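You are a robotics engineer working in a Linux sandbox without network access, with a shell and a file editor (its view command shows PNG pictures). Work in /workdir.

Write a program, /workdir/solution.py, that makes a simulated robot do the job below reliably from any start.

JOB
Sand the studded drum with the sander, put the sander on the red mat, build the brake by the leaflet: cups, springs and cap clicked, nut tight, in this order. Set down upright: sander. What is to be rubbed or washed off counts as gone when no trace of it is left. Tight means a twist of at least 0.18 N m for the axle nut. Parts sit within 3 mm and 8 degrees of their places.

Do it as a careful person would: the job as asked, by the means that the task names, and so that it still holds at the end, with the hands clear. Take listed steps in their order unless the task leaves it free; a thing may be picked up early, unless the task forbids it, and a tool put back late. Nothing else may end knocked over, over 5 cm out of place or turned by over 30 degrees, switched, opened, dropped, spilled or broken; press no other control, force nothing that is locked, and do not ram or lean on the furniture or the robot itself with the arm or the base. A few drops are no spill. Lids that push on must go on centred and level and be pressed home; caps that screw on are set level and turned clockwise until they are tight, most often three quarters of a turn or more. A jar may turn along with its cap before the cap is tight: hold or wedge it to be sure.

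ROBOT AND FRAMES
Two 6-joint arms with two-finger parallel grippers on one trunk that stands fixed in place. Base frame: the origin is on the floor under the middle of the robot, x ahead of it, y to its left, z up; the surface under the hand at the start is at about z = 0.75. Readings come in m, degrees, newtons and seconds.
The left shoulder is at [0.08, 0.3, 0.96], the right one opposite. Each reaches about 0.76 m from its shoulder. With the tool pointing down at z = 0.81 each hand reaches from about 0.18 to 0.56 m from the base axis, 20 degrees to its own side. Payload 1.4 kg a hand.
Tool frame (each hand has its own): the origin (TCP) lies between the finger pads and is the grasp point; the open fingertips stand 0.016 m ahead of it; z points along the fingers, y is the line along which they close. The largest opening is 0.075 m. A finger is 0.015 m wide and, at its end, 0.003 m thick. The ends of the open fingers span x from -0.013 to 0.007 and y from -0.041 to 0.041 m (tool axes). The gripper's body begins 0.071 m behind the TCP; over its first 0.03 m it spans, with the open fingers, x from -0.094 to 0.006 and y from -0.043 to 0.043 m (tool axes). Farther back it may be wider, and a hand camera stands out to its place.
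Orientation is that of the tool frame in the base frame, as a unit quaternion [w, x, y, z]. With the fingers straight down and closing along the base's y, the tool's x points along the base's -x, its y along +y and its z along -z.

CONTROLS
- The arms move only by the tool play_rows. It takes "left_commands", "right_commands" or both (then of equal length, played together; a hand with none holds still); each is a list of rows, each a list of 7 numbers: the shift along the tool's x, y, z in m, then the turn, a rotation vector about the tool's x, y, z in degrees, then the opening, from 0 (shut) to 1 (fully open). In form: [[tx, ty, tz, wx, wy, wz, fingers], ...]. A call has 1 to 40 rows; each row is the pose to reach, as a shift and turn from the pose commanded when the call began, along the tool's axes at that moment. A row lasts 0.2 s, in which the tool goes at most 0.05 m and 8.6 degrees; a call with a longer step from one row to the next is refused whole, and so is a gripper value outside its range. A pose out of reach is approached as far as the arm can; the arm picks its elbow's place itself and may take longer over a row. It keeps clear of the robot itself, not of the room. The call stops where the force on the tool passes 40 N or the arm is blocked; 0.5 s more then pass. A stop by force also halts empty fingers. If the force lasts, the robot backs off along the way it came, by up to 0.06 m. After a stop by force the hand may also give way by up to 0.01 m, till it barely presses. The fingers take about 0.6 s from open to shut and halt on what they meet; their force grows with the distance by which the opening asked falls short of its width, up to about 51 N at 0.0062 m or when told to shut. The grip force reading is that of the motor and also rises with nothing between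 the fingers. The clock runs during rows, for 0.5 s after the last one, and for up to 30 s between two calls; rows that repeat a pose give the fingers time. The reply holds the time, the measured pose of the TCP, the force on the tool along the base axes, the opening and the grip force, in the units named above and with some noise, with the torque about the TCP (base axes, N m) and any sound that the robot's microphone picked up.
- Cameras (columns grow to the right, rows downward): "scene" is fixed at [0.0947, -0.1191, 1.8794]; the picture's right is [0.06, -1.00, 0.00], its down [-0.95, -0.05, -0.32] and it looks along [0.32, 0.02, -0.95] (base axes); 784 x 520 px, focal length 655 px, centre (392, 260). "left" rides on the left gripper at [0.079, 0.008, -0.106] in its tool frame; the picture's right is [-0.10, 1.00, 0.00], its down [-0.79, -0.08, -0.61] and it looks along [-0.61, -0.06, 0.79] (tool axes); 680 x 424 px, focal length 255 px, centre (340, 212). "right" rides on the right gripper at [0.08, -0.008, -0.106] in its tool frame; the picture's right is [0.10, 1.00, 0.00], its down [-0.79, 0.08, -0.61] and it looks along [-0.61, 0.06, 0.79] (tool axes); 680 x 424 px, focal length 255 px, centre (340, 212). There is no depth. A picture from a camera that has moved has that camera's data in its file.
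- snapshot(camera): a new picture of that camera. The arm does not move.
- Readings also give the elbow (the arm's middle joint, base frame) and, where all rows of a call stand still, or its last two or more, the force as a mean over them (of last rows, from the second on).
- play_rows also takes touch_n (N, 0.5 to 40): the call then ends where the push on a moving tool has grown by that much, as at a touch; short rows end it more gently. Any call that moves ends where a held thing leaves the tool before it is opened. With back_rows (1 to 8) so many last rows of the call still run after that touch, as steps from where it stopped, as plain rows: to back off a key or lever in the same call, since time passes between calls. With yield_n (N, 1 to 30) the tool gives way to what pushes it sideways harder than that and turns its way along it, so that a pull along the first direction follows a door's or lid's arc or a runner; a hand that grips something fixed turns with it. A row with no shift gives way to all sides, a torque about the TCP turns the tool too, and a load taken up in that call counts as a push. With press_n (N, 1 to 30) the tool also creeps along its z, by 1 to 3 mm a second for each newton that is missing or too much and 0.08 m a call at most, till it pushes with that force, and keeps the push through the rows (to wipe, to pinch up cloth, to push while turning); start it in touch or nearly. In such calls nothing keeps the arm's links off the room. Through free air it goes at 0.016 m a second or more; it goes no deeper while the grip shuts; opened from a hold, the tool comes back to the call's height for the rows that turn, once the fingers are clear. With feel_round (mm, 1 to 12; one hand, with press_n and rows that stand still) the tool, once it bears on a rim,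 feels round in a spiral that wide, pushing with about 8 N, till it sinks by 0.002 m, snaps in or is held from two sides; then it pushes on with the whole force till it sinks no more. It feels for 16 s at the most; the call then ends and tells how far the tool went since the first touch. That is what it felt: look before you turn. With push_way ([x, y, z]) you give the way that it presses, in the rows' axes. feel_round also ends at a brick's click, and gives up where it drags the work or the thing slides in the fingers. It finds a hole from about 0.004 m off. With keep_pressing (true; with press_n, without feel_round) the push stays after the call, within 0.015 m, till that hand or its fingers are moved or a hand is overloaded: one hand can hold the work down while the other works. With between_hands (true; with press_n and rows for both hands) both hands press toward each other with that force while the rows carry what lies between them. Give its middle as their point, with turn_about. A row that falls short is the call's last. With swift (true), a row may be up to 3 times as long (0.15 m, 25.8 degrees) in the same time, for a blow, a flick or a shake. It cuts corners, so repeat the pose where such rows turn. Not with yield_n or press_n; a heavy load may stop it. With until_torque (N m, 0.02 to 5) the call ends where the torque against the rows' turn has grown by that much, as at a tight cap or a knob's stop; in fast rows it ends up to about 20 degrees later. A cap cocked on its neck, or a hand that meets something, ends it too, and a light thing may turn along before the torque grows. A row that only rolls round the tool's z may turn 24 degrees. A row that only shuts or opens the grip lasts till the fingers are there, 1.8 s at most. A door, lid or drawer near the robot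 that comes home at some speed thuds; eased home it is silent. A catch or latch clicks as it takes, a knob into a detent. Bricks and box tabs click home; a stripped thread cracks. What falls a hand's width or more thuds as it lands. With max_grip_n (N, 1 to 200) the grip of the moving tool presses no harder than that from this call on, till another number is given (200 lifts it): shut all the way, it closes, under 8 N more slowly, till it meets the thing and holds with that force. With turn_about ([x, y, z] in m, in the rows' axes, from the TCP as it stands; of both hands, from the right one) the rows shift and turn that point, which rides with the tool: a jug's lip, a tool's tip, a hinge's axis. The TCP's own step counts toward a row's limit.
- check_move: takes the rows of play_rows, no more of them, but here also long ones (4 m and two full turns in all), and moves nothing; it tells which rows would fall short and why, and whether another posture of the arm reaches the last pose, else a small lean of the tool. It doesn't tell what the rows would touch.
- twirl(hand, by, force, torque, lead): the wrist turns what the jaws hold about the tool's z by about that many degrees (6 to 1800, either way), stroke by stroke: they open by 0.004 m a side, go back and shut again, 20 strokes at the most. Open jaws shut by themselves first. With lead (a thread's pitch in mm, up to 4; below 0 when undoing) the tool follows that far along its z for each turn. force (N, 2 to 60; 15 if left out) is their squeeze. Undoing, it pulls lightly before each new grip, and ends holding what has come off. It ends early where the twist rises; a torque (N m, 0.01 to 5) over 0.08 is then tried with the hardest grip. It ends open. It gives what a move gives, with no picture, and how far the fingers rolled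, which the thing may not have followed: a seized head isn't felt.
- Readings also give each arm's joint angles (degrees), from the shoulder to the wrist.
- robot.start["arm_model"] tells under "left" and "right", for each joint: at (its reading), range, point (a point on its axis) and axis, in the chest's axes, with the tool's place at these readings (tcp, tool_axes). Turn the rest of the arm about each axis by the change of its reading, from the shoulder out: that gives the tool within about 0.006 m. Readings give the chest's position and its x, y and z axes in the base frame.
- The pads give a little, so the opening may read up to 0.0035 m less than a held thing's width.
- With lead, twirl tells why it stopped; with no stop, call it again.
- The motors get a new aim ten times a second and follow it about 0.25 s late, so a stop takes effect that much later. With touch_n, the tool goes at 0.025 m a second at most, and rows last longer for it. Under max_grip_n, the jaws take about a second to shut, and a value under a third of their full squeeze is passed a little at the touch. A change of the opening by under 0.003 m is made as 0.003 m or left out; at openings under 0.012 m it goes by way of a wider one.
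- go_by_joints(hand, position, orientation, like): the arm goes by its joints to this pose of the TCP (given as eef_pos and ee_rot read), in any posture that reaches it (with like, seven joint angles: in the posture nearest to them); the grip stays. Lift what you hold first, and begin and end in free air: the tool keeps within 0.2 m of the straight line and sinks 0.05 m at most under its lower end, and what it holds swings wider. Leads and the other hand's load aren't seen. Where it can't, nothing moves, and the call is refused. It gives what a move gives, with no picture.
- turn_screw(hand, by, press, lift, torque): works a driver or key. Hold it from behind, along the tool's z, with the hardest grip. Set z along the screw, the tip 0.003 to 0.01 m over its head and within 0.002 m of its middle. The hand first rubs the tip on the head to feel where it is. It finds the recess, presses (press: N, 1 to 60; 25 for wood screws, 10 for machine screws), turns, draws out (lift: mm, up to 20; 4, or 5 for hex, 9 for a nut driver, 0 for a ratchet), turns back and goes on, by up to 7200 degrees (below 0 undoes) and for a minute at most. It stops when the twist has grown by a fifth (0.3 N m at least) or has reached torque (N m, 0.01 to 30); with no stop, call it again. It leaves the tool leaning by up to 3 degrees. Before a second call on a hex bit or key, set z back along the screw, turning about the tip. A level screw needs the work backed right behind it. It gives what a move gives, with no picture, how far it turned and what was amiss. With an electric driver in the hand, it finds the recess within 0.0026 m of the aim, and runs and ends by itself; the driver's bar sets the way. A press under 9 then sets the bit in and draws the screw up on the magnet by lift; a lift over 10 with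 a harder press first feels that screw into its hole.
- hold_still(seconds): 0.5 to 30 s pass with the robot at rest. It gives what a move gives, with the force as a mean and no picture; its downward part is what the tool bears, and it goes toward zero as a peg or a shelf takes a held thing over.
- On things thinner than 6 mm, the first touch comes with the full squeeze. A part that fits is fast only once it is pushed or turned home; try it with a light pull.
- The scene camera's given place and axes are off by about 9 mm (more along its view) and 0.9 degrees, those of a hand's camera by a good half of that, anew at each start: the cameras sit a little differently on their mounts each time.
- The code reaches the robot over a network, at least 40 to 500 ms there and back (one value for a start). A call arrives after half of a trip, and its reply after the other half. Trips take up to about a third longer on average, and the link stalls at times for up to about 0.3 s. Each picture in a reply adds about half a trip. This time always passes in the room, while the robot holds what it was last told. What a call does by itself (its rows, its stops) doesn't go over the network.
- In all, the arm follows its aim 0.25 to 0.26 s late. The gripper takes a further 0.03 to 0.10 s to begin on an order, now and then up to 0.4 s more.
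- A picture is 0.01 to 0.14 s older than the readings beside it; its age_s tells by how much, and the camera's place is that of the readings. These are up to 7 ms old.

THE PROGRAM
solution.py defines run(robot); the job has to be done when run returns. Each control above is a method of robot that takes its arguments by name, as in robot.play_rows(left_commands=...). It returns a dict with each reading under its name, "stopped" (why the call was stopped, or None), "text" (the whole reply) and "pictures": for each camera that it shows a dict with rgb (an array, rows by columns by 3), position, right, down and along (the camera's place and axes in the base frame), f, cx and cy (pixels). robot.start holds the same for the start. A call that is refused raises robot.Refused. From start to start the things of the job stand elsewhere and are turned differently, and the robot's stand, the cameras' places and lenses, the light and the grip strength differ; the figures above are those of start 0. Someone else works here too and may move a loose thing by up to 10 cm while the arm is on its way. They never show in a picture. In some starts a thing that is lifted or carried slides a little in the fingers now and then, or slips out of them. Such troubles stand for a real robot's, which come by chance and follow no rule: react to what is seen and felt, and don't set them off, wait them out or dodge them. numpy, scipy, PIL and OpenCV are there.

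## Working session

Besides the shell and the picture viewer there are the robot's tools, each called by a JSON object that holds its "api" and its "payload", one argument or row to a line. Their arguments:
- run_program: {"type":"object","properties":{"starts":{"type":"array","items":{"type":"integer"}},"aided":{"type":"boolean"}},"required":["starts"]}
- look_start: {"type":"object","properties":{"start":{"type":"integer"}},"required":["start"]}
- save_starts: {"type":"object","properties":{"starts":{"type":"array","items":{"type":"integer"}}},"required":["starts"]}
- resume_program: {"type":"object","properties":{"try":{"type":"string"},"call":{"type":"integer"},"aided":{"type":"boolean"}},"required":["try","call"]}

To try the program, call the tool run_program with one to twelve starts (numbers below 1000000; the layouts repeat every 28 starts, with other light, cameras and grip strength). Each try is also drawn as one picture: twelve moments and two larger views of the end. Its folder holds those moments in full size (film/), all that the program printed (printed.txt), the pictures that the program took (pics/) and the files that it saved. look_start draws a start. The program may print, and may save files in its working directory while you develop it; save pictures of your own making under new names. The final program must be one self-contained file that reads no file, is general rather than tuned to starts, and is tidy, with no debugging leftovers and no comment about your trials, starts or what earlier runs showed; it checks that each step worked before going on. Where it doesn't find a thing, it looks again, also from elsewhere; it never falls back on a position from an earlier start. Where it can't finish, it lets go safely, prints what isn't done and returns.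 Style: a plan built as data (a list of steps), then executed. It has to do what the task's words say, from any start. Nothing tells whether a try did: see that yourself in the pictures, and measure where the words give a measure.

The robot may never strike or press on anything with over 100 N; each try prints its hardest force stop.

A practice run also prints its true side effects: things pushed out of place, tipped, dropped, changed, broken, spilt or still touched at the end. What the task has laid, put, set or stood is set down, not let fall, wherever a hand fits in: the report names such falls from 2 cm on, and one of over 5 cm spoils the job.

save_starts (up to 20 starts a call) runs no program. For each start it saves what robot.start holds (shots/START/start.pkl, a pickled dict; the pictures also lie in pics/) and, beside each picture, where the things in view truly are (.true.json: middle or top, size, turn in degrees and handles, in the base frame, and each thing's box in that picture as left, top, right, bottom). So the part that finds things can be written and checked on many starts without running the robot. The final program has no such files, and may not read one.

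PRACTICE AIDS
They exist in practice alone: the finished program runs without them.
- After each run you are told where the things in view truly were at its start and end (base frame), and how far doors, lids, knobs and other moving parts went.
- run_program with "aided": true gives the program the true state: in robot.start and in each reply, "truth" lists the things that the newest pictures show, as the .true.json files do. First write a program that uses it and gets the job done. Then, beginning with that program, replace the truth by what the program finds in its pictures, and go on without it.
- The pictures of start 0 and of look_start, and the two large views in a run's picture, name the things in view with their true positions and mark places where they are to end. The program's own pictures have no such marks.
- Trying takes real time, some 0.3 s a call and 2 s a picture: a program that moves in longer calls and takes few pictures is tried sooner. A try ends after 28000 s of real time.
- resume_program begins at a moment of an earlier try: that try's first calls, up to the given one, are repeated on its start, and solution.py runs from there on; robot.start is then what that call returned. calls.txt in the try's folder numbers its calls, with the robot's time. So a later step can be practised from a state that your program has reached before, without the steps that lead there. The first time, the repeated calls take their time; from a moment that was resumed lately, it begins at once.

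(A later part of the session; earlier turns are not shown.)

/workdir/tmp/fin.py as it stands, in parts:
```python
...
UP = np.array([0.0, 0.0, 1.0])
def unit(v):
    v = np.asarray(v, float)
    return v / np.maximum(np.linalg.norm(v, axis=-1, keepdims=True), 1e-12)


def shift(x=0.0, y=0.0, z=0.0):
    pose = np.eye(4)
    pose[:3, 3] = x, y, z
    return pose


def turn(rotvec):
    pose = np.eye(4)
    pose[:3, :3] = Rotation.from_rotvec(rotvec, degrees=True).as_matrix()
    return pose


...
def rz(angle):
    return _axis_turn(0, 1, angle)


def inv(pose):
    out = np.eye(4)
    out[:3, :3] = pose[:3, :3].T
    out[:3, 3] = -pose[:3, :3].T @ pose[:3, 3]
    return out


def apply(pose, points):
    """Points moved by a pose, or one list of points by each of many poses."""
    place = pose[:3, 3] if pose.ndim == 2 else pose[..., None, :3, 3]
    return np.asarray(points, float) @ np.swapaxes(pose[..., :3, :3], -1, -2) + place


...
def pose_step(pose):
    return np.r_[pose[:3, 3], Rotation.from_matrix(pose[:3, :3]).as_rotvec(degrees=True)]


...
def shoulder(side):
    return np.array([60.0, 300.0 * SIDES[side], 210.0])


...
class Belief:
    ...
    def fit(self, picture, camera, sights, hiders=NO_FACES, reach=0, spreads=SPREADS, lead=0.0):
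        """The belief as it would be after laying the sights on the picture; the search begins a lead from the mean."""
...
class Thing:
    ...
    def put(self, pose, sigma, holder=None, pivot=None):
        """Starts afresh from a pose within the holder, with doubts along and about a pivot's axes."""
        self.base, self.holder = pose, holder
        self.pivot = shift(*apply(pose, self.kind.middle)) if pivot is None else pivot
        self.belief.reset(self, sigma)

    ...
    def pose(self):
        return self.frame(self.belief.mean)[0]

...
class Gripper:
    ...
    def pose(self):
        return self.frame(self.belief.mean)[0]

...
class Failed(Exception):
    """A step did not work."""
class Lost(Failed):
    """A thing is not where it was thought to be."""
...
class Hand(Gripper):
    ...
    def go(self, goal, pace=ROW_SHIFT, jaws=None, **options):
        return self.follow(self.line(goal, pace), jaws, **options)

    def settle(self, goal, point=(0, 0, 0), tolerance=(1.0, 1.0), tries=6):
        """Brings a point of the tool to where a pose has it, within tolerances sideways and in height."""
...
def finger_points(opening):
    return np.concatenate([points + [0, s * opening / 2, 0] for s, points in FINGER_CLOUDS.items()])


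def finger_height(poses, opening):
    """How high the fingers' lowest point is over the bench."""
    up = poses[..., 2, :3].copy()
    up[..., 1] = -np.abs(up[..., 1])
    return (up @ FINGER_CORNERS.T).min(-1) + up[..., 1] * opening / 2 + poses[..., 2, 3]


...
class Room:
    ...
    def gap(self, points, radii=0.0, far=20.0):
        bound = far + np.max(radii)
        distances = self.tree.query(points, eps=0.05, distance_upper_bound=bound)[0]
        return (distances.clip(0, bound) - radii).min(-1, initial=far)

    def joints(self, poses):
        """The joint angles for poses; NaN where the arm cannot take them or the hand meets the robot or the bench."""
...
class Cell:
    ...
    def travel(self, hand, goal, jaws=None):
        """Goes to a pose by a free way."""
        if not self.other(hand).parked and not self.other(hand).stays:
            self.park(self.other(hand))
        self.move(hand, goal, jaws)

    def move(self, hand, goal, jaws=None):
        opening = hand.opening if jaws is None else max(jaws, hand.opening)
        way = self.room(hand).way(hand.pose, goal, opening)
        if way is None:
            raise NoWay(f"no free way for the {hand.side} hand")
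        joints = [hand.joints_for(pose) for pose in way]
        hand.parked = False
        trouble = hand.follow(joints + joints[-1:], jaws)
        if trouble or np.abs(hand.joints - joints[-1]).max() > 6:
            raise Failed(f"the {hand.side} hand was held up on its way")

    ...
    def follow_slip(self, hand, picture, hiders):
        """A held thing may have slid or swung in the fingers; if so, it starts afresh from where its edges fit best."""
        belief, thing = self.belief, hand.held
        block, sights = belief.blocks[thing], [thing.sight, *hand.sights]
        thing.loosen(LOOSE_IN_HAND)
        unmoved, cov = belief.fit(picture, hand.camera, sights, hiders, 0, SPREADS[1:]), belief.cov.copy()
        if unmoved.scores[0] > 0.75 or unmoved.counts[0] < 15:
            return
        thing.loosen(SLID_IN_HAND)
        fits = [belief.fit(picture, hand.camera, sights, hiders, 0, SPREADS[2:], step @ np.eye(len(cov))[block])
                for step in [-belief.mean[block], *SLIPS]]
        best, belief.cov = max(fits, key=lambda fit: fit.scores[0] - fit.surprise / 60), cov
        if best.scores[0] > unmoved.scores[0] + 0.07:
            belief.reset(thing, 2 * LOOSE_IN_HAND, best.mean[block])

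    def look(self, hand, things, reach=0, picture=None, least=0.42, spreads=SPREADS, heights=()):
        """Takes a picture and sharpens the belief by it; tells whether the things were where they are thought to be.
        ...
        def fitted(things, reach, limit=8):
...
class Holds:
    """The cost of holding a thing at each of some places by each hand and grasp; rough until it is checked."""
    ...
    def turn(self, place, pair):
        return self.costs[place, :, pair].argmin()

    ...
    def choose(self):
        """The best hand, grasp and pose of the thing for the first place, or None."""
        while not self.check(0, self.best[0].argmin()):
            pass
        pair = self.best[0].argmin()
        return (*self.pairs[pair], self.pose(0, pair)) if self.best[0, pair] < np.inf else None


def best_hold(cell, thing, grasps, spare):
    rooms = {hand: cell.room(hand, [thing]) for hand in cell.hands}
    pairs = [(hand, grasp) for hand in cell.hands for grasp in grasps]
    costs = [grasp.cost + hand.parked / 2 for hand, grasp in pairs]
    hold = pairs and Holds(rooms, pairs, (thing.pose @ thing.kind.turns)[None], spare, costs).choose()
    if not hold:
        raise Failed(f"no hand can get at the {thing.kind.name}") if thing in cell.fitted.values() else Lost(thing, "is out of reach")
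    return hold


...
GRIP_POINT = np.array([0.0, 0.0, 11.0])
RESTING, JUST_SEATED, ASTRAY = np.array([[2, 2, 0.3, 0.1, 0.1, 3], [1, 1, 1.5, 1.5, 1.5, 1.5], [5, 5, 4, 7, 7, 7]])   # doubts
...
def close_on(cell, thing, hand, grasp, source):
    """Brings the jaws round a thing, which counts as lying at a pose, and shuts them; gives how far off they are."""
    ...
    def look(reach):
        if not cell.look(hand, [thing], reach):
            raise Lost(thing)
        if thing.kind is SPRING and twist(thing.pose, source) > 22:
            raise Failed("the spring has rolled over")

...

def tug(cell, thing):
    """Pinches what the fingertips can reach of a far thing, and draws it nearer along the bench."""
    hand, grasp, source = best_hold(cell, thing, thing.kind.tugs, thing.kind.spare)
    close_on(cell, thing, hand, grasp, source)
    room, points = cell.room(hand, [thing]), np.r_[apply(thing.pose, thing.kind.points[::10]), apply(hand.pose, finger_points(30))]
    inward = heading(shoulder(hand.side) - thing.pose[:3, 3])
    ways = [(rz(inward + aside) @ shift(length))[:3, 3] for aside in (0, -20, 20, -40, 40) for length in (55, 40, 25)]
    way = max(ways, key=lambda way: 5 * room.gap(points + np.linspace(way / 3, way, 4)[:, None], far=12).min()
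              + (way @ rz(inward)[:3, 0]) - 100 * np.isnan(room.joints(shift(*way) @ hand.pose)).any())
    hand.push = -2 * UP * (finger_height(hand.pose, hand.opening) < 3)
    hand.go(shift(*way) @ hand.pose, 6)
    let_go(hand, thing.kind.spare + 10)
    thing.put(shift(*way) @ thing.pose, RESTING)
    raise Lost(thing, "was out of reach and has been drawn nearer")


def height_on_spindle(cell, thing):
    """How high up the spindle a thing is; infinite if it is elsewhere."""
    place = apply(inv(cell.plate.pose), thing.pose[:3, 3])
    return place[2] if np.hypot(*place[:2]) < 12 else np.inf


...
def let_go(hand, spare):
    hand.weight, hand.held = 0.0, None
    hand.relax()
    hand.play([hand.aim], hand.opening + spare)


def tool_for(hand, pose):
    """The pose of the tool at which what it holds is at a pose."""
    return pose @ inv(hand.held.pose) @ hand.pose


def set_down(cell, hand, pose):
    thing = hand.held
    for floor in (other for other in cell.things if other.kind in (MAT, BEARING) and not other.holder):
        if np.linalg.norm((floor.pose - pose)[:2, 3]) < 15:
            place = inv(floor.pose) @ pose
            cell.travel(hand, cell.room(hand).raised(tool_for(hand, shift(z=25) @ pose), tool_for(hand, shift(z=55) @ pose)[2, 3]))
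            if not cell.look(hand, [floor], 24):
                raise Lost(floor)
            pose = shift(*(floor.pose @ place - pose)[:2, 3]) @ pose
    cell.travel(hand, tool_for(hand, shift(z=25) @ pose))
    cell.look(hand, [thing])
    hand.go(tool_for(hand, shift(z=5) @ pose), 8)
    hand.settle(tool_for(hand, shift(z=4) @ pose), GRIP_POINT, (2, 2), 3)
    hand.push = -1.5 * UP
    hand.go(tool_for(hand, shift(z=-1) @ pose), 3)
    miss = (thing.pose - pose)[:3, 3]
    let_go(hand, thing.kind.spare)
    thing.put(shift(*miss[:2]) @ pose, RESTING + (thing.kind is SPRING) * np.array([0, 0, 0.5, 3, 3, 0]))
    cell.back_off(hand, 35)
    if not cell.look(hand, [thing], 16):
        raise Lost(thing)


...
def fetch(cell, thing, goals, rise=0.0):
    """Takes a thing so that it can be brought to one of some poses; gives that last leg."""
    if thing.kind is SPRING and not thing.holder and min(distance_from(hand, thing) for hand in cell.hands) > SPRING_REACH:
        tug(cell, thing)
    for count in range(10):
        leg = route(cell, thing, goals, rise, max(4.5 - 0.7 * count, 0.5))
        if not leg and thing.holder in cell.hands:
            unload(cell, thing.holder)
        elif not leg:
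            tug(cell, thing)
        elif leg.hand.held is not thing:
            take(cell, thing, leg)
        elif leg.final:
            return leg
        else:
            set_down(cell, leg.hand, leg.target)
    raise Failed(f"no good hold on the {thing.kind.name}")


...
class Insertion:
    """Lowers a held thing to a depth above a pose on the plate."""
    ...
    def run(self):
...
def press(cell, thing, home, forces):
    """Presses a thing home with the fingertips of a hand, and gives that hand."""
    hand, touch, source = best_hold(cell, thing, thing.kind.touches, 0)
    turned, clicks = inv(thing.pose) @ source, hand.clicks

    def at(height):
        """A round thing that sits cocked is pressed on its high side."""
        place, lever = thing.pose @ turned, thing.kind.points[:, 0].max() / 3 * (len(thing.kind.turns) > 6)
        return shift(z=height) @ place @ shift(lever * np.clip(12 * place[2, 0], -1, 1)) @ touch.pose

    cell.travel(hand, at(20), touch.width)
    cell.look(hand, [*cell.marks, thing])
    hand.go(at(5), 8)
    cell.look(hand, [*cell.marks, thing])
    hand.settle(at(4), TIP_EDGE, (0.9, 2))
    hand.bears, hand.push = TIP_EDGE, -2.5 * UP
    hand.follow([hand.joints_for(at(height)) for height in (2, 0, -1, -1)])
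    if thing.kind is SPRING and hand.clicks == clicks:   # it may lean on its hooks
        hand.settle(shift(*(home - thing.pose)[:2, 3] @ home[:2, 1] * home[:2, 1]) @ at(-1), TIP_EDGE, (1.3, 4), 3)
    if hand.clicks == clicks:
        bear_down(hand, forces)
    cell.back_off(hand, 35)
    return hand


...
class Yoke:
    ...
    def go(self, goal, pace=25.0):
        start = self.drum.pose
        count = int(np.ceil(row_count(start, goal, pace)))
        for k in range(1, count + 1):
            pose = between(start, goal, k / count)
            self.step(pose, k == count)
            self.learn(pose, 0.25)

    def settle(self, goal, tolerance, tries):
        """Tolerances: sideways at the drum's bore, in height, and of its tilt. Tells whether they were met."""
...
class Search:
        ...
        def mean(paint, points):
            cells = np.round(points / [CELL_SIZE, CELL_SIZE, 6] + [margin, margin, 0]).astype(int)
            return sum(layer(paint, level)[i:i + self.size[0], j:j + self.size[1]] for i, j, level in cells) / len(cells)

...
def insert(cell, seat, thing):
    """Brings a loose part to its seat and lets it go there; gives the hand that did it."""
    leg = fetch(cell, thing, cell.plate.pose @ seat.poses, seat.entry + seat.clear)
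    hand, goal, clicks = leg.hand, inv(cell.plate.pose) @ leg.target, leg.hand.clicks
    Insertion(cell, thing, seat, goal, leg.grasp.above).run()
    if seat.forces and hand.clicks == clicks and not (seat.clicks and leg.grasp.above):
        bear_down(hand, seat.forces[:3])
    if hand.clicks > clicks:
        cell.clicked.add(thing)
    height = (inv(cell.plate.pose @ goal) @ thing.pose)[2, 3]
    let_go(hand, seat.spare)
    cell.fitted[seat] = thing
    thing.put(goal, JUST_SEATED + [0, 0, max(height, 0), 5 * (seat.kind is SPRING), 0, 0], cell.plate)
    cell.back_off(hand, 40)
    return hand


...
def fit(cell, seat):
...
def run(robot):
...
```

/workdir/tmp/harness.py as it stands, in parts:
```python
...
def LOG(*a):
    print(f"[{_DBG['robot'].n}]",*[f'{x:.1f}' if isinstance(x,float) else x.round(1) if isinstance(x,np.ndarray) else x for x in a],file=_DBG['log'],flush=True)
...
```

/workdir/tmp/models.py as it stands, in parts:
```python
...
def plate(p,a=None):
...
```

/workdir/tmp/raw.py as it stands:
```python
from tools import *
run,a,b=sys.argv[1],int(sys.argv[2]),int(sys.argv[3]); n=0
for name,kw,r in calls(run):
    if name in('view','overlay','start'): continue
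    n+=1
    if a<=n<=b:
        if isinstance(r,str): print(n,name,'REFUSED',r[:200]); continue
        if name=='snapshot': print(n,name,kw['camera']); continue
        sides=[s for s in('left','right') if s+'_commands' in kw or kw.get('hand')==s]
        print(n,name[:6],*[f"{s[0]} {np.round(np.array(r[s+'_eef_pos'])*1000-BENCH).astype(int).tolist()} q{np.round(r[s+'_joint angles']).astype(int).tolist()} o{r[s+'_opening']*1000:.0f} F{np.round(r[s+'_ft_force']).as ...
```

View /workdir/tmp/m1.png

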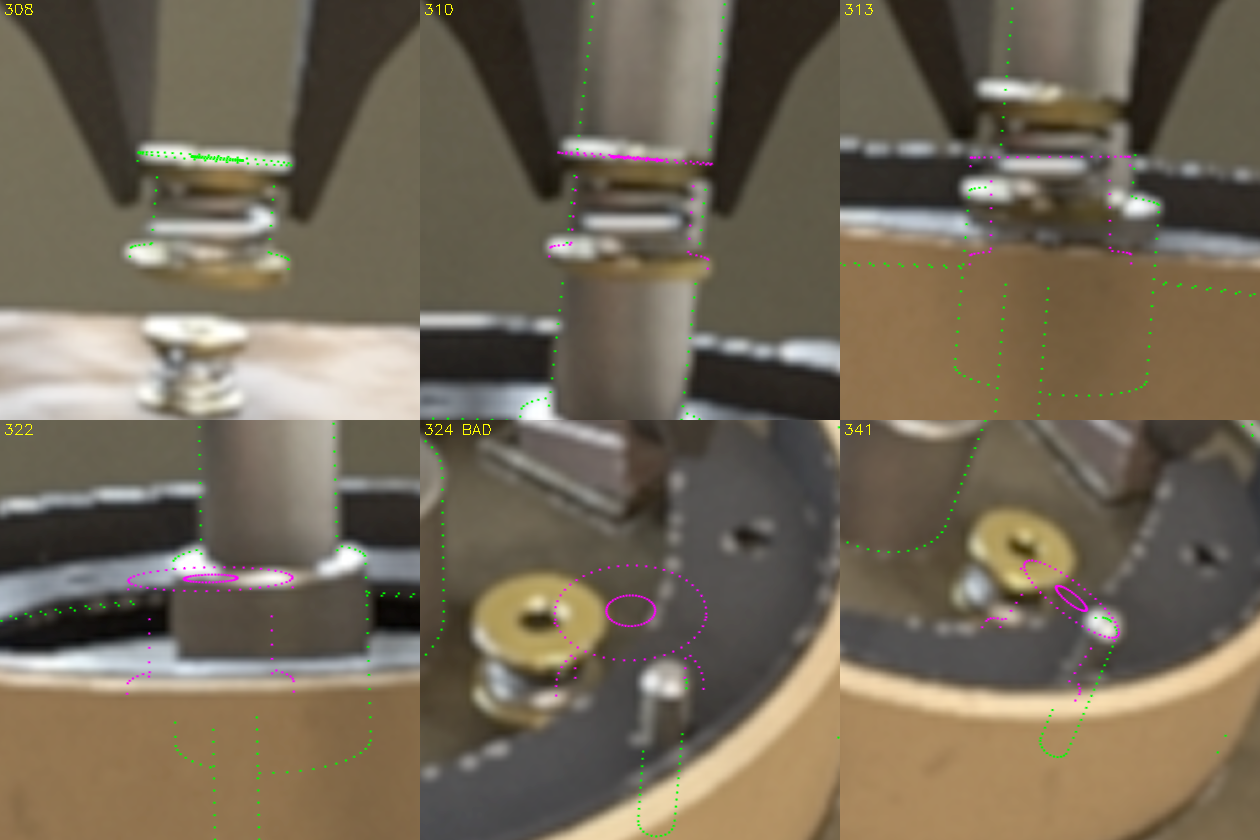

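```bash
cd /workdir && cat tmp/t82.py; cat src/p_find.py src/q_survey.py
```

```text
import sys; sys.path.insert(0,'tmp')
from rp import *
import time,re
os.chdir('tmp/held')
for RUN in sorted(os.path.basename(r) for r in glob.glob('/workdir/runs/%s_*'%sys.argv[1])):
    m=module(RUN); old=m.Cell.look; C=load_calls(RUN)
    def look(self,hand,things,reach=0,picture=None,**kw):
        picture=picture or hand.snapshot()
        if hand.held in things and hand.held.kind not in(m.DRUM,m.SANDER):
            R=self.robot; n=R.n
            self.case=dict(side=hand.side,things=[self.things.index(t) for t in things],reach=reach,png=cv2.imencode('.png',picture.rgb)[1],pic={k:v for k,v in C[n][2]['pictures'][hand.side].items() if k!='png'},truth=R.truth,run=RUN,n=n)
            m.save_state(self,''); os.rename(f'state_{n}.pkl',f'{RUN}_{n}.pkl'); del self.case
        return old(self,hand,things,reach,picture,**kw)
    m.Cell.look=look
    S=[(int(a),int(b)) for a,b in re.findall(r'saved before (\d+) (\d+)',open(f'/workdir/runs/{RUN}/log.txt').read())]
    for (k,a),(_,b) in zip(S,S[1:]+[(0,10**6)]):
        if k in (3,4,6,8,10,11,13,14,15,17):
            try: replay(m,RUN,a,min(b,a+(130 if k in(3,17) else 45)),C)
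            except Exception as e: print(RUN,k,repr(e))
    print(RUN,'done',flush=True)


# ---------------------------------------------------------------------------------------------
# Finding: a kind's paint is sought all over the bench, and the best places are tried by its edges.
# ---------------------------------------------------------------------------------------------

CELL_SIZE, PROBES = 3.0, 80


@functools.cache
def probes(kind, lie):
    """For each paint: points of a lying thing that have it, and points just round the thing."""
    points = apply(lying(kind, lie), kind.points)
    low, high = points[:, :2].min(0) - 12, points[:, :2].max(0) + 12
    plan = np.mgrid[low[0]:high[0]:1.5, low[1]:high[1]:1.5].reshape(2, -1).T
    distances, nearest = cKDTree(points[:, :2]).query(plan)
    around = np.c_[plan, points[nearest, 2]][(distances > 6) & (distances < 8)]
    ends = np.abs(kind.points[:, 0]) > kind.waist
    parts = {kind.paint: points[~ends], "dark": points[ends]} if ends.any() else {kind.paint: points}
    return {paint: [group[np.linspace(0, len(group) - 1, PROBES).astype(int)] for group in (part, around)]
            for paint, part in parts.items()}


def lying(kind, lie):
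    """A thing's pose with its middle over the origin; lie 0 is on the bench, 1 on a fixture."""
    return shift(*-apply(kind.lies[lie], kind.middle)[:2]) @ kind.lies[lie]


class View:
    """A picture from a known place. doubt: about that place, in degrees."""

    def __init__(self, picture, eye, hiders, doubt=0.5):
        self.picture, self.eye, self.hiders, self.doubt = picture, eye, hiders, doubt

    def uncovered(self, faces):
        """Which pixels are clear of some triangles."""
        faces, covered = apply(inv(self.eye), faces), np.zeros(self.picture.rgb.shape[:2], np.uint8)
        for corners in self.picture.project(faces[(faces[..., 2] > 5).all(1)]).clip(-9000, 9000).astype(np.int32):
            cv2.fillConvexPoly(covered, corners, 1)
        return cv2.dilate(covered, np.ones((5, 5), np.uint8)) == 0


class Search:
    """Looks for things within a box on the bench, given in some frame, in some views."""

    doubt = np.array([10, 10, 0.3, 0.05, 0.05, 8])   # about a place that the paint shows

    def __init__(self, frame, area, views, known=()):
        self.grid, self.size = frame @ shift(*area[0]), ((area[2] - area[0]) / CELL_SIZE).astype(int)
        self.views, self.faces = [], [NO_FACES]
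        for view in views:
            view.open = view.uncovered(view.hiders)
            view.weights = self.weights(view).astype(np.float32)
            weights = view.weights * self.chart(view, view.open, 0)
            if weights.sum() > 300:
                colours = np.log(view.picture.smooth + 8)
                view.colours = colours - np.median(self.chart(view, colours, 0)[weights > 0.2 * weights.max()], 0)
                self.views.append(view)
        self.fixtures, self.taken = np.zeros((2, *self.size), np.uint8)
        for thing in known:
            self.note(thing.kind, thing.pose)

    def note(self, kind, pose):
        """Takes a known thing into account."""
        faces, fixture = apply(pose, kind.shape.faces), kind in FIXTURES
        for corners in (apply(inv(self.grid), faces[faces[..., 2].min(1) < 50])[..., 1::-1] / CELL_SIZE).round():
            cv2.fillConvexPoly(self.fixtures if fixture else self.taken, corners.astype(np.int32), 1)
        if not fixture:
            self.faces.append(faces)
            for view in self.views:
                view.open &= view.uncovered(faces)

    def berths(self, kind):
        """The ways in which a thing may rest: its lie, the height of its floor, and where it can do so."""
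        roomy = ndimage.distance_transform_edt(1 - self.taken) * CELL_SIZE > min(np.ptp(kind.points[:, :2], axis=0).min() / 2, 10)
        return [(lie, 0, roomy & (self.fixtures == lie)) for lie in range(len(kind.lies))]

    def spots(self, view, height):
        """Maps (row, column, 1) of the grid at a height to the camera's frame."""
        return (inv(view.eye) @ self.grid @ shift(z=height))[:3, [0, 1, 3]] * [CELL_SIZE, CELL_SIZE, 1]

    def chart(self, view, image, height):
        lens = np.r_[np.c_[view.picture.focal * np.eye(2), view.picture.centre], [UP]]
        return cv2.warpPerspective(image.astype(np.float32), (lens @ self.spots(view, height))[:, [1, 0, 2]],
                                   tuple(self.size[::-1]), flags=cv2.INTER_LINEAR | cv2.WARP_INVERSE_MAP)

    def weights(self, view):
        """How sharply a view shows each place: pixels to the mm, up to 1."""
        depth = np.tensordot(self.spots(view, 0)[2], [*np.indices(self.size), np.ones(self.size)], 1)
        return np.where(depth > 50, view.picture.focal * np.sqrt(view.eye[2, 3] / depth.clip(50) ** 3), 0).clip(0, 1)

    def candidates(self, kind, count):
        """The poses at which the paint best fills the thing and stays out of what is round it."""
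        reach = np.linalg.norm(kind.points[:, :2] - kind.middle[:2], axis=1).max()
        margin = int((reach + 16) / CELL_SIZE) + 2

        @functools.cache
        def likeness(paint, view):
            mixes = [view.colours @ np.float32(PAINTS[name]) for name in paint.split()]
            return np.dstack([np.maximum.reduce(mixes).clip(0, 1) * view.open, view.open])

        @functools.cache
        def layer(paint, level):
            sums = sum(self.chart(view, likeness(paint, view), 6 * level) * view.weights[..., None] for view in self.views)
            patches = cv2.morphologyEx(sums[..., 0] / (sums[..., 1] + 0.15), cv2.MORPH_TOPHAT, np.ones((2 * margin - 7,) * 2))
            return np.pad(patches, margin)

        def mean(paint, points):
            cells = np.round(points / [CELL_SIZE, CELL_SIZE, 6] + [margin, margin, 0]).astype(int)
            return sum(layer(paint, level)[i:i + self.size[0], j:j + self.size[1]] for i, j, level in cells) / len(cells)

        def score(lie, pose):
            parts = [mean(paint, apply(pose, inside)) - mean(paint, apply(pose, around))
                     for paint, (inside, around) in probes(kind, lie).items()]
            return np.clip(parts, 0, None).prod(0) ** (1 / len(parts))

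        tries = [(lie, shift(z=floor) @ rz(yaw), where)
                 for lie, floor, where in self.berths(kind) for yaw in yaws_to_try(kind, kind.lies[lie])]
        scores = np.array([score(lie, pose) * where for lie, pose, where in tries], np.float32)
        found = []
        for _ in range(count):
            k, i, j = np.unravel_index(scores.argmax(), scores.shape)
            lie, pose, _ = tries[k]
            found.append((float(scores[k, i, j]), self.grid @ shift(i * CELL_SIZE, j * CELL_SIZE) @ pose @ lying(kind, lie)))
            alike = [other[:3, 0] @ pose[:3, 0] > 0.8 for _, other, _ in tries]
            near = int(reach / CELL_SIZE / 2) + 3
            scores[alike, max(i - near, 0):i + near + 1, max(j - near, 0):j + near + 1] = -1
        return found

    def clearest(self, kind, pose, count):
        points = apply(pose, kind.points[::len(kind.points) // 60])
        merits = []
        for view in self.views:
            seen = apply(inv(view.eye), points)
            shown = view.picture.shows(seen) & (view.picture.sample(view.picture.project(seen)[None], np.uint8(view.open))[0] > 0)
            merits.append(shown.mean() ** 2 * view.picture.focal / np.linalg.norm(seen.mean(0)))
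        return [self.views[k] for k in np.argsort(merits)[::-1][:count] if merits[k] > 0.2 * max(merits)]

    def tried(self, kind, pose):
        """A pose made exact by the edges in the clearest views, and the share of the edges that were met."""
        belief, met, count = Belief(), 0.0, 10
        thing, astray = Thing(belief, kind, pose, self.doubt), min(np.ptp(kind.points[:, :2], axis=0).max() / 10, 15)
        for view in self.clearest(kind, pose, 3):
            belief.reset(view, [2, 2, 2] + [view.doubt] * 3)
            camera = functools.partial(belief.stepped, key=view, pose=view.eye, pivot=view.eye)
            reach, astray = view.picture.focal * (view.doubt / 40 + astray / np.linalg.norm((view.eye - pose)[:3, 3])), 0
            fit = belief.fit(view.picture, camera, [thing.sight], np.concatenate([view.hiders, *self.faces]), round(reach))
            belief.accept(fit)
            if kind is SPRING:
                unroll(thing, view.picture, camera(belief.mean)[0], thing.pose, np.concatenate([view.hiders, *self.faces]))
            met, count = met + fit.scores[0] * fit.counts[0] * np.exp(-fit.surprise ** 2 / 100), count + fit.counts[0]
        return met / count, thing.pose

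    def find(self, kinds, count=4):
        """The best find of one of some kinds, as its merit, kind and pose."""
        finds = [(paint, kind, pose) for kind in kinds for paint, pose in self.candidates(kind, count * kind.faint)]
        best = max(paint for paint, _, _ in finds)
        tries = [(paint + 0.2 * (kind.faint - 1), kind, *self.tried(kind, pose @ nearby))
                 for paint, kind, pose in finds if paint >= 0.6 * best / kind.faint for nearby in kind.nearby]
        paint, kind, edges, pose = max(tries, key=lambda found: found[0] + 2 * found[2])
        self.last = sorted([(round(t[0], 2), round(float(t[2]), 2)) for t in tries], key=lambda t: -t[0] - 2 * t[1])[:3]
        return paint + 2 * edges, kind, pose


class Rummage(Search):
    """Looks for a thing that may have come down askew and on top of others."""

    doubt = np.array([10, 10, 4, 8, 8, 8])

    def __init__(self, spot, views, known, name):
        super().__init__(shift(*spot[:2]), box(-120, 120, -120, 120), views, [thing for thing in known if thing.kind.name == name])
        self.faces += [apply(thing.pose, thing.kind.shape.faces) for thing in known]
        spindle = np.concatenate([NO_FACES] + [apply(thing.pose, SPINDLE.faces) for thing in known if thing.kind is PLATE])
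        for view in self.views:
            view.open &= view.uncovered(spindle)
        points = np.concatenate([apply(inv(self.grid) @ thing.pose, thing.kind.points) for thing in known])
        self.tops = np.zeros(self.size + 2)
        np.maximum.at(self.tops, tuple(np.clip(points[:, :2] / CELL_SIZE + 1.5, 0, self.size + 1).astype(int).T), points[:, 2])
        self.tops = self.tops[1:-1, 1:-1]

    def berths(self, kind):
        highest = ndimage.maximum_filter(self.tops, int(np.ptp(kind.points, axis=0).max() / CELL_SIZE))
        lowest = ndimage.minimum_filter(self.tops, 5)
        return [(0, floor, (highest > floor - 4) & (lowest < floor + 8)) for floor in np.arange(0, min(highest.max(), 140) + 4, 6)]


def yaws_to_try(kind, lie):
    if len(kind.turns) > 6 or kind in (PLATE, DRUM):
        return [0]
    if kind is LEAFLET:
        return np.arange(-66, 67, 6)   # it faces the robot
    return np.arange(0, 360 / (len(kind.turns) if lean(lie) < 1 else 1), 15)


# ---------------------------------------------------------------------------------------------
# The survey: the plate is found, the hands are measured against it, and then all else is sought.
# ---------------------------------------------------------------------------------------------

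SIGHT_LINE = unit([-0.25, 0.0, 1.0])   # from a hand's camera, clear of the fingers
AHEAD, WORK_AREA = box(200, 1000, -500, 600), box(-320, 360, -500, 520)
SURVEY_SPOTS = ((-170, 320), (30, 300), (220, 300), (100, 110), (-170, 110), (-160, -110), (40, -240), (-160, -340))
WANTED = (DRUM, MAT, SANDER, RIGHT_SHOE, LEFT_SHOE, CAP, BEARING, BEARING, SPACER, WASHER, SPRING, SPRING, NUT, CUP, CUP, CYLINDER)
JUST_FOUND = np.array([6, 6, 0.3, 0.05, 0.05, 3])
LEAST_MERITS = (1.6, 1.55, 1.45, 1.3)   # of a find, round by round


def outlooks(cell, hand, point, facing=None):
    """Ever new poses from which a hand's camera has a point in clear view, rather from where it is facing; each with its cost."""
    yaw, pitch, swing, distance = np.mgrid[-45:46:15, -15:56:10, -20:21:20, 170:531:30].reshape(4, -1)
    poses = rz(heading(point - shoulder(hand.side)) + yaw) @ ry(180 - pitch) @ rx(swing)
    poses[:, :3, 3] = point - apply(poses, [hand.mount[:3, 3]])[:, 0] - distance[:, None] * (poses[:, :3, :3] @ SIGHT_LINE)
    room = cell.room(hand)
    joints = room.joints(poses)
    costs = strain(joints) + np.abs(distance - 230) / 50 + np.abs(pitch - 10) / 40 + np.where(poses[:, 2, 3] > 135, 0, np.inf)
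    if facing is not None:
        costs += np.degrees(np.arccos(-poses[:, :3, :3] @ SIGHT_LINE @ facing)) / 6
    near = point + unit(apply(poses, [hand.mount[:3, 3]])[:, 0] - point)[:, None] * np.arange(45, 130, 12)[:, None]
    costs[costs < np.inf] += 3 * (1 - room.gap(near[costs < np.inf]) / 20)   # for what stands in the line of sight
    while costs.min() < np.inf:
        k = costs.argmin()
        if room.free(poses[k:k + 1], FULL_OPENING)[0] >= WAY_MARGIN:
            yield costs[k], poses[k]
            costs += 4 * np.exp(-np.nansum(np.square(joints - joints[k]), axis=1) / 30 ** 2)
        costs[k] = np.inf


def next_view(outlook):
    for _, pose in outlook:
        return pose
    raise Failed("there is no clear view")


def view_from(cell, camera, doubt=0.5):
    picture = camera.snapshot()
    if cell.plate:
        cell.look(camera, cell.marks, 0, picture)
    held = [apply(hand.held.pose, hand.held.kind.shape.faces) for hand in cell.hands if hand.held]
    return View(picture, camera.eye, np.concatenate([cell.hiders(camera), camera.fingers, *held]), doubt)


def views_of(cell, spots, ranks):
    """Views of some spots on the bench, from the outlooks of some ranks of the better hand, and a view of it all."""
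    shots, views = [], []
    for spot, rank in itertools.product(spots, ranks):
        options = [(*option, hand) for hand in cell.hands for option in itertools.islice(outlooks(cell, hand, spot), rank, rank + 1)]
        shots += sorted(options, key=lambda option: option[0])[:1]
    for _, pose, hand in sorted(shots, key=lambda shot: (shot[2].parked, shot[2].side)):
        with contextlib.suppress(NoWay):
            cell.travel(hand, pose, None if hand.held else FULL_OPENING)
            views.append(view_from(cell, hand))
    cell.park_all()
    return views + [view_from(cell, cell.watcher)]


def seek(cell, wanted, spots):
    """Finds a thing for each of some kinds: first at some spots, then all over the bench and from other sides."""
    wanted, views = list(wanted), []
    for attempt, least in enumerate(LEAST_MERITS):
        views += views_of(cell, spots, [attempt])
        search, spots = Search(cell.plate.pose, WORK_AREA, views, cell.things), []
        for kind in list(wanted):
            merit, like, pose = search.find(SHOES if kind in SHOES else [kind], 4 + attempt)
            pose = pose @ rz(0 if like is kind else 180)
            LOG("seek", attempt, kind.name, f"{merit:.2f}", apply(inv(cell.plate.pose), pose[:3, 3]), search.last)
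            if merit > least:
                search.note(kind, pose)
                cell.add(kind, pose, doubt_of(kind))
                wanted.remove(kind)
            else:
                spots += [apply(pose, kind.middle)] if kind is not LEAFLET else survey_spots(cell)[4:6]
        if not wanted:
            return
        if attempt and LEAFLET not in wanted:
            spots += survey_spots(cell)
    raise Failed(f"the {wanted[0].name} is nowhere to be seen")


def doubt_of(kind):
    """About a thing that has just been found where it lies flat."""
    return JUST_FOUND + (kind is SPRING or kind in TIPPED) * np.array([0, 0, 0.3, 3, 3, 0])


def find_again(cell, thing):
    """Finds a thing that has been moved or has fallen; it may lie on its side, or on top of others."""
    place, name = apply(thing.pose, thing.kind.middle) * [1, 1, 0], thing.kind.name
    on_plate = np.linalg.norm((place - cell.plate.pose[:3, 3])[:2]) < 100
    kinds = [kind for kind in dict.fromkeys(WANTED + TIPPED) if kind.name == name]
    others = [other for other in cell.things if other is not thing]
    thing.put(shift(*place) @ lying(thing.kind, 0), JUST_FOUND)
    views, spots = views_of(cell, [place + SHOE_WEB * on_plate * UP], [0, 1]), []
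    for attempt, least in enumerate(LEAST_MERITS):
        if attempt:
            views += views_of(cell, spots, [attempt + 1])
        merit, kind, pose = Search(cell.plate.pose, WORK_AREA, views, others).find(kinds, 4 + attempt)
        doubt, middle = doubt_of(kind), apply(pose, kind.middle)
        LOG("again", attempt, name, kind in TIPPED, f"{merit:.2f}", middle)
        spots = [middle] + survey_spots(cell) * (attempt == 1)
        if thing.kind not in (DRUM, MAT) and (merit < least or cell.room(cell.hands[0], [thing]).gap(apply(pose, kind.points)) < 10):
            perched = Rummage(place if merit < least else middle, views, others, name).find(kinds, 4 + attempt)
            LOG("perched", perched[1] in TIPPED, f"{perched[0]:.2f}", pose_step(perched[2]))
            spots += [apply(perched[2], kind.middle)]
            if perched[0] > merit + 0.08:
                (merit, kind, pose), doubt = perched, ASTRAY
        if merit > least:
            thing.kind = kind
            return thing.put(pose, doubt)
    raise Hopeless(f"the {name} is nowhere to be seen")


def survey_spots(cell):
    return [apply(cell.plate.pose, [*spot, 0]) for spot in SURVEY_SPOTS]


def find_fingers(cell, hand):
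    """The fingers in a hand's picture show where its camera sits."""
    belief, picture = cell.belief, hand.snapshot()
    ways = np.eye(len(belief.mean))[belief.blocks[hand.side, "mount"]][:3]
    fits = [belief.fit(picture, hand.camera, hand.sights, hand.body, 0, (8, *SPREADS), step @ ways)
            for step in itertools.product((-6, 0, 6), (-6, 0, 6), (-12, 0, 12))]
    belief.accept(max(fits, key=lambda fit: sum(fit.scores) - fit.surprise / 30))


def find_plate(cell):
    """Finds the plate with cameras that are not yet measured."""
    views = [view_from(cell, cell.watcher, 1.0)]
    for hand in cell.hands:
        hand.forget()
        find_fingers(cell, hand)
        hand.go(shift(z=max(185 - hand.pose[2, 3], 0)) @ hand.pose @ ry(-15))
        hand.sync()
    for yaw in (-15, 10, -40):
        for hand in cell.hands:
            side = SIDES[hand.side]
            cell.move(hand, tool_pose([330, side * 200, 235], side * yaw, 15))
            views.append(view_from(cell, hand, 4.0))
            cell.park(hand)
        views.append(view_from(cell, cell.watcher, 1.0))
        search = Search(np.eye(4), AHEAD, views)
        merit, _, pose = search.find([PLATE], 8)
        LOG("plate", merit, pose_step(pose), search.last)
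        if merit > 1.1:
            return cell.add(PLATE, shift(*pose[:2, 3]), [15, 15, 0.7, 0.01, 0.01, 6])
    raise Failed("the backing plate is nowhere to be seen")


def turn_plate(cell, hand, picture):
    """Turns the plate's pose to where its pins fit a picture best."""
    base = shift(*cell.plate.base[:2, 3])

    def merit(yaw):
        cell.plate.base = base @ rz(yaw)
        return cell.belief.fit(picture, hand.camera, [cell.plate.sight], hand.solid, 60, (12, 8, *SPREADS)).scores[0]

    cell.plate.base = base @ rz(max(range(-60, 61, 10), key=merit))


def measure_hand(cell, hand, first):
    """Looks at the plate from several sides, which shows the arm's and the camera's errors."""
    good = 0
    for _, pose in itertools.islice(outlooks(cell, hand, apply(cell.plate.pose, [0, 0, 60])), 12):
        with contextlib.suppress(NoWay):
            cell.travel(hand, pose)
            picture = hand.snapshot()
            if first and not good:
                turn_plate(cell, hand, picture)
            good += cell.look(hand, [cell.plate], 60 if good < 3 else 10, picture, 0.53, (12, 8, *SPREADS))
        if good == 5:
            hand.measured = True
            return
    raise Failed(f"the {hand.side} hand cannot make out the backing plate")


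def nearer_hand(cell, thing):
    return min(cell.hands, key=lambda hand: distance_from(hand, thing))


def tell_shoes_apart(cell):
    """The shoes are mirror images with much the same outline; a close look at each shows which is which."""
    shoes = [cell.the(kind) for kind in SHOES]
    views = views_of(cell, [apply(shoe.pose, shoe.kind.middle) for shoe in shoes], [0])
    search = Search(cell.plate.pose, WORK_AREA, views, [thing for thing in cell.things if thing not in shoes])
    ways = [[(*search.tried(kind, shoe.pose @ rz(0 if kind is shoe.kind else 180)), kind) for shoe, kind in zip(shoes, kinds)]
            for kinds in (SHOES, SHOES[::-1])]
    LOG("shoes", [[round(float(f[0]), 2) for f in way] for way in ways])
    for shoe, (_, pose, kind) in zip(shoes, max(ways, key=lambda way: way[0][0] + way[1][0])):
        shoe.kind = kind
        shoe.put(pose, JUST_FOUND)


def survey(cell):
    cell.things, cell.plate, cell.lost = [], None, set()
    cell.plate = find_plate(cell)
    nearer = nearer_hand(cell, cell.plate)
    measure_hand(cell, nearer, True)
    measure_hand(cell, cell.other(nearer), False)
    cell.park_all()
    cell.look(cell.watcher, [cell.plate], 24)
    for kind, pose in FIXTURES.items():
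        cell.add(kind, cell.plate.pose @ pose, RESTING)
    seek(cell, [LEAFLET], apply(cell.plate.pose, [(30, 120, 60), (30, -120, 60)]))
    seek(cell, WANTED, survey_spots(cell))
    tell_shoes_apart(cell)
```

```bash
cd /workdir && python tmp/raw.py 075_start109 352 357; python tmp/raw.py 075_start109 371 376; python tmp/raw.py 075_start109 393 398; cat tmp/t72.py; grep -h -E "tug|drawn" runs/075_*/log.txt | wc -l; for s in 100 101; do tmp/lg 075_$s 0 2000 "tug|roll.*T|took spring" 110 | grep -A2 -B1 tug | head -40; done
```

```text
352 play_r l [706, 352, 28] q[-3, 66, 0, 62, 2, 99, 9] o7 F[-2, -1, 1]  
353 play_r l [704, 352, 25] q[-3, 66, 0, 61, 3, 99, 9] o7 F[-2, 0, 5]  
354 play_r l [704, 353, 25] q[-3, 66, 0, 61, 3, 99, 9] o0 F[-5, -1, 7]  
355 play_r l [682, 331, 28] q[0, 60, 0, 74, -4, 103, 11] o0 F[6, 2, 1]  
356 play_r l [682, 331, 29] q[0, 60, 0, 74, -5, 103, 11] o0 F[5, 0, -1]  
357 play_r l [682, 331, 28] q[0, 60, 0, 74, -5, 103, 11] o17 F[1, 0, 0]  
371 play_r l [688, 360, 27] q[-5, 65, 0, 61, 10, 95, 7] o34 F[1, -1, 2]  
372 play_r l [688, 358, 24] q[-5, 65, 0, 61, 10, 95, 7] o34 F[-7, -1, 6]  
373 play_r l [687, 365, 24] q[-5, 65, 0, 61, 10, 96, 7] o8 F[-2, 0, 6]  
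374 play_r l [663, 363, 45] q[-5, 54, 0, 84, -10, 96, 8] o8 F[11, 1, -2]  
375 play_r l [664, 363, 46] q[-5, 54, 0, 84, -11, 96, 8] o8 F[-3, 0, 0]  
376 play_r l [664, 363, 47] q[-5, 54, 0, 84, -11, 96, 8] o25 F[1, 1, -1]  
393 play_r l [696, 372, 27] q[-5, 68, 0, 55, 12, 99, 10] o29 F[1, 0, 2]  
394 play_r l [696, 372, 26] q[-5, 68, 0, 55, 13, 98, 10] o29 F[1, 0, 2]  
395 play_r l [695, 374, 25] q[-5, 68, 0, 55, 13, 99, 10] o10 F[-3, 0, 6]  
396 play_r l [674, 371, 56] q[-5, 54, 0, 80, -8, 99, 11] o8 F[11, 0, -2]  
397 play_r l [674, 371, 57] q[-5, 54, 0, 81, -9, 99, 12] o8 F[-1, 0, 0]  
398 play_r l [675, 370, 58] q[-5, 54, 0, 81, -9, 100, 12] o25 F[2, -1, -1]  
from t3 import *
import t3
def LOG(*a): print(*a)
import tools, vw
tools.LOG=LOG; vw.LOG=LOG
cell=state('069_start72',399)
sp=min([t for t in cell.things if t.kind is SPRING],key=lambda t:t.pose[1,3])
print(sp.pose.round(2), cell.plate.pose[:3,3])
rooms={h:cell.room(h,[sp]) for h in cell.hands}
out=[]
for h in cell.hands:
  R=rooms[h]
  for g in SPRING_TUGS:
    for t in SPRING.turns:
        T=sp.pose@t@g.pose; op=min(g.width+7,75)
        b=R.bounds(T[None],np.array([op]))[0]
        if b<np.inf: out.append((b+g.cost,R.crowding(T,op),g.width,apply(T,GRIP_POINT),lean(T),finger_height(T,op),heading(T[:3,2]),R.arm_gap(T,R.joints(T)),R.joints(T)))
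for o in sorted(out,key=lambda o:o[0]+o[1])[:12]: print(*[np.round(a,1) if not isinstance(a,tuple) else a for a in o])
44
[63] roll -144 7.0 -1.4 T[681,127,4]/-93/72
[163] tug [-49.7 -23.6 0 ] 21.0
[166] FAILED set the cylinder in its pocket the cylinder was out of reach and has been drawn nearer fit:3070 i
[457] took spring left off [-1.1 0.7 -0.7 -0.2 -0.3 0.1] opening 0.0 [-3.2 0.5 3.8]
[457] tug [-31 45.4 0 ] 0
[460] FAILED click the far spring in the spring was out of reach and has been drawn nearer fit:3070 insert:301
[468] roll -144 7.0 -2.8 T[681,168,4]/-21/72
--
[479] took spring left off [-0.5 -1.1 0.1 0.4 -0.1 -0.5] opening 8.4 [-4 0.4 5 ]
[479] tug [-21.1 13.4 0 ] 27.0
[482] FAILED click the far spring in the spring was out of reach and has been drawn nearer fit:3070 insert:301
[490] roll -144 7.0 -2.7 T[666,183,4]/-31/72
[499] took spring left off [0.6 -2 -1.3 0.6 0.3 -0.3] opening 8.6 [-1.5 0 5.3]
[499] tug [-53.9 10.8 0 ] 22.0
[502] FAILED click the far spring in the spring was out of reach and has been drawn nearer fit:3070 insert:301
[510] roll 24 7.0 7.0 T[578,232,4]/17/72
--
[520] took spring left off [-0.3 2.3 0.3 -0.6 0.2 0.7] opening 0.0 [-2.2 1.6 8.9]
[520] tug [-54.5 7.6 0 ] 0
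[523] FAILED click the far spring in the spring was out of reach and has been drawn nearer fit:3070 insert:301
[531] roll 48 6.3 1.1 T[616,191,7]/-31/120
[667] took spring left off [-2 -0.6 0 0.3 -0.6 0.2] opening 1.7 [-0.7 0.7 3.3]
[667] tug [-23.5 -8.4 0 ] 29.0
[670] FAILED click the near spring in the spring was out of reach and has been drawn nearer fit:3070 insert:30
[678] roll -138 7.0 -2.9 T[643,76,4]/107/72
[687] took spring left off [0.6 -0.6 -0.6 -0.3 -0.1 0.1] opening 8.5 [-3 1.2 5 ]
[687] tug [-30.1 26.3 0 ] 27.0
[690] FAILED click the near spring in the spring was out of reach and has been drawn nearer fit:3070 insert:30
[698] roll -144 7.0 -2.8 T[613,98,4]/116/72
```

```bash
cd /workdir && tmp/e <<'EOF'
sub('j_cell','''        best, belief.cov = max(fits, key=lambda fit: fit.scores[0] - fit.surprise / 60), cov
        LOG("slip?", thing.kind.name, f"{unmoved.scores[0]:.2f} {best.scores[0]:.2f}", unmoved.mean[block], best.mean[block])
        if best.scores[0] > unmoved.scores[0] + 0.07:''','''
        def evidence(fit):
            return (fit.scores[0] - 0.5) * min(fit.counts[0] / unmoved.counts[0], 1)

        best, belief.cov = max(fits, key=lambda fit: evidence(fit) - fit.surprise / 60), cov
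        LOG("slip?", thing.kind.name, f"{evidence(unmoved) + 0.5:.2f} {evidence(best) + 0.5:.2f}", unmoved.mean[block], best.mean[block])
        if evidence(best) > evidence(unmoved) + 0.08:''')
sub('j_cell','''        if way is None:
            raise NoWay''','''        if way is None:
            hand.shunned.append(goal)
            raise NoWay''')
sub('k_route','''    hold = pairs and Holds(rooms, pairs, (thing.pose @ thing.kind.turns)[None], spare, costs).choose()
    if not hold:
        raise Failed(f"no hand can get at the {thing.kind.name}") if thing in cell.fitted.values() else Lost(thing, "is out of reach")
    return hold
''','''    return pairs and Holds(rooms, pairs, (thing.pose @ thing.kind.turns)[None], spare, costs).choose()
''')
cut('l_moves','def tug(cell, thing):','def height_on_spindle','''def way_to_draw(cell, thing, hand, pose):
    """The clear shift along the bench that best brings a thing nearer to a hand, or round an obstacle; None if there is none."""
    room, inward = cell.room(hand, [thing]), unit((shoulder(hand.side) - thing.pose[:3, 3]) * [1, 1, 0])
    points = np.r_[apply(thing.pose, thing.kind.points[::20]), apply(pose, finger_points(20)[::5])]
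    ways = np.array([length * apply(rz(aside), inward) for aside in range(-80, 81, 20) for length in (55, 40, 25, 15)])

    def gains(start):
        gaps = room.gap(points + start + np.linspace(6 * unit(ways), ways, 6)[:, :, None], far=8).min(0)
        reached = ~np.isnan(room.joints(np.array([shift(*start + way) @ pose for way in ways]))).any(1)
        return np.where(reached & (gaps > 2.5), ways @ inward + 3 * gaps, -np.inf)

    totals = [gain + 0.6 * gains(way).max(initial=0) if gain > -np.inf else gain for way, gain in zip(ways, gains(np.zeros(3)))]
    return ways[np.argmax(totals)] if max(totals) > 45 else None


def tug(cell, thing):
    """Pinches what the fingertips can reach of a far thing, and draws it nearer along the bench; returns if it cannot."""
    for _ in range(4):
        hold = best_hold(cell, thing, thing.kind.tugs, thing.kind.spare)
        if not hold:
            return
        hand, grasp, source = hold
        way = way_to_draw(cell, thing, hand, source @ grasp.pose)
        if way is None:
            hand.shunned.append(source @ grasp.pose)
            continue
        close_on(cell, thing, hand, grasp, source)
        LOG("tug", way, grasp.width)
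        hand.push = -2 * UP * (finger_height(hand.pose, hand.opening) < 3)
        hand.go(shift(*way) @ hand.pose, 6)
        let_go(hand, thing.kind.spare + 10)
        thing.put(shift(*way) @ thing.pose, RESTING)
        raise Lost(thing, "was out of reach and has been drawn nearer")


''')
sub('l_moves','''        elif not leg:
            tug(cell, thing)
''','''        elif not leg:
            tug(cell, thing)
            raise Lost(thing, "is out of reach")
''')
sub('l_moves','''    hand, touch, source = best_hold(cell, thing, thing.kind.touches, 0)
''','''    hold = best_hold(cell, thing, thing.kind.touches, 0)
    if not hold:
        raise Failed(f"no hand can get at the {thing.kind.name}")
    hand, touch, source = hold
''')
sub('l_moves','''def set_down(cell, hand, pose):
    thing = hand.held
''','''def within_reach(cell, hand, pose, heights, point=(0, 0, 0)):
    """A pose for a held thing, turned about a point of it as far as its slant in the hand and the arm's reach ask."""
    room, slant = cell.room(hand), pose_step(hand.grasp.pose @ inv(hand.pose) @ hand.held.pose)[3:]
    for share in (0, 0.25, 0.5, 0.75, 1):
        turned = pose @ shift(*point) @ turn(share * slant) @ inv(shift(*point))
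        if not np.isnan(room.joints(np.array([tool_for(hand, shift(z=height) @ turned) for height in heights]))).any():
            if share: LOG("slant", share, slant)
            return turned
    return pose


def set_down(cell, hand, pose):
    thing = hand.held
''')
sub('l_moves','''    cell.travel(hand, tool_for(hand, shift(z=25) @ pose))
    cell.look(hand, [thing])
    hand.go(tool_for(hand, shift(z=5) @ pose), 8)
    hand.settle(tool_for(hand, shift(z=4) @ pose), GRIP_POINT, (2, 2), 3)
    hand.push = -1.5 * UP
    hand.go(tool_for(hand, shift(z=-1) @ pose), 3)
''','''    held = within_reach(cell, hand, pose, (0, 25))
    cell.travel(hand, tool_for(hand, shift(z=25) @ held))
    cell.look(hand, [thing])
    hand.go(tool_for(hand, shift(z=5) @ held), 8)
    hand.settle(tool_for(hand, shift(z=4) @ held), GRIP_POINT, (2, 2), 3)
    hand.push = -1.5 * UP
    hand.go(tool_for(hand, shift(z=-1) @ held), 3)
''')
sub('r_job','''    Insertion(cell, thing, seat, goal, leg.grasp.above).run()
''','''    held = within_reach(cell, hand, leg.target, (leg.grasp.above, seat.entry + seat.clear), seat.point)
    Insertion(cell, thing, seat, inv(cell.plate.pose) @ held, leg.grasp.above).run()
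''')
EOF
grep -n "best_hold" src/*.py; tmp/b -1 075_start111 162 075_start109 341 075_start110 294
```

```text
src/k_route.py:63:def best_hold(cell, thing, grasps, spare):
src/l_moves.py:78:        hold = best_hold(cell, thing, thing.kind.tugs, thing.kind.spare)
src/l_moves.py:416:    hold = best_hold(cell, thing, thing.kind.touches, 0)
!! ATTR belief sum 391
```

{"api": "resume_program", "payload": {
  "try": "075_start109",
  "call": 341,
  "aided": true
}}

```text
start 109: the program ran to its end; ended at 949 s after 56 calls; force stops 1, the hardest at 40 N; side effects: br spring1 is still touched; picture: runs/076_start109/film.png
truly, at the start (base frame, m): sander middle [0.34, -0.028, 0.768], turned -92.0 degrees; studded drum middle [0.517, -0.157, 0.798], turned 177.0 degrees; red mat top [0.36, -0.17, 0.755], turned -90.0 degrees; wheel cylinder middle [0.336, 0.418, 0.763], turned -85.0 degrees; relined shoe middle [0.434, 0.552, 0.764], turned 97.0 degrees; wheel bearing middle [0.403, 0.221, 0.756], turned -68.0 degrees; relined shoe middle [0.421, 0.342, 0.764], turned -179.0 degrees; wheel bearing middle [0.339, 0.305, 0.756], turned -155.0 degrees; spacer tube middle [0.685, 0.248, 0.772], turned -50.0 degrees; axle washer middle [0.365, 0.135, 0.763], turned -90.0 degrees; hold-down cup middle [0.359, 0.473, 0.756], turned 58.0 degrees; hold-down cup middle [0.426, 0.434, 0.756], turned 159.0 degrees; return spring middle [0.548, 0.442, 0.754], turned 15.0 degrees; return spring middle [0.708, 0.381, 0.754], turned -94.0 degrees; axle nut middle [0.426, 0.034, 0.756], turned -78.0 degrees; dust cap middle [0.667, 0.534, 0.765], turned 53.0 degrees
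truly, at the end (base frame, m): sander middle [0.356, -0.171, 0.773], turned -60.0 degrees; studded drum middle [0.533, -0.155, 0.798], turned 175.0 degrees; red mat top [0.36, -0.17, 0.755], turned -90.0 degrees; wheel cylinder middle [0.602, 0.17, 0.81], turned -90.0 degrees; relined shoe middle [0.545, 0.209, 0.809], turned 90.0 degrees; wheel bearing middle [0.403, 0.221, 0.756], turned -68.0 degrees; relined shoe middle [0.544, 0.131, 0.809], turned -90.0 degrees; wheel bearing middle [0.339, 0.305, 0.756], turned -155.0 degrees; spacer tube middle [0.685, 0.248, 0.772], turned -50.0 degrees; axle washer middle [0.365, 0.135, 0.763], turned -90.0 degrees; hold-down cup middle [0.545, 0.226, 0.817], turned -63.0 degrees; hold-down cup middle [0.545, 0.114, 0.817], turned 84.0 degrees; return spring middle [0.548, 0.442, 0.754], turned 15.0 degrees; return spring middle [0.245, 0.604, 0.956], turned -61.0 degrees; axle nut middle [0.426, 0.034, 0.756], turned -78.0 degrees; dust cap middle [0.667, 0.534, 0.765], turned 53.0 degrees
click the far spring in: the spring was out of reach and has been drawn nearer
click the far spring in: the spring is nowhere to be seen
```

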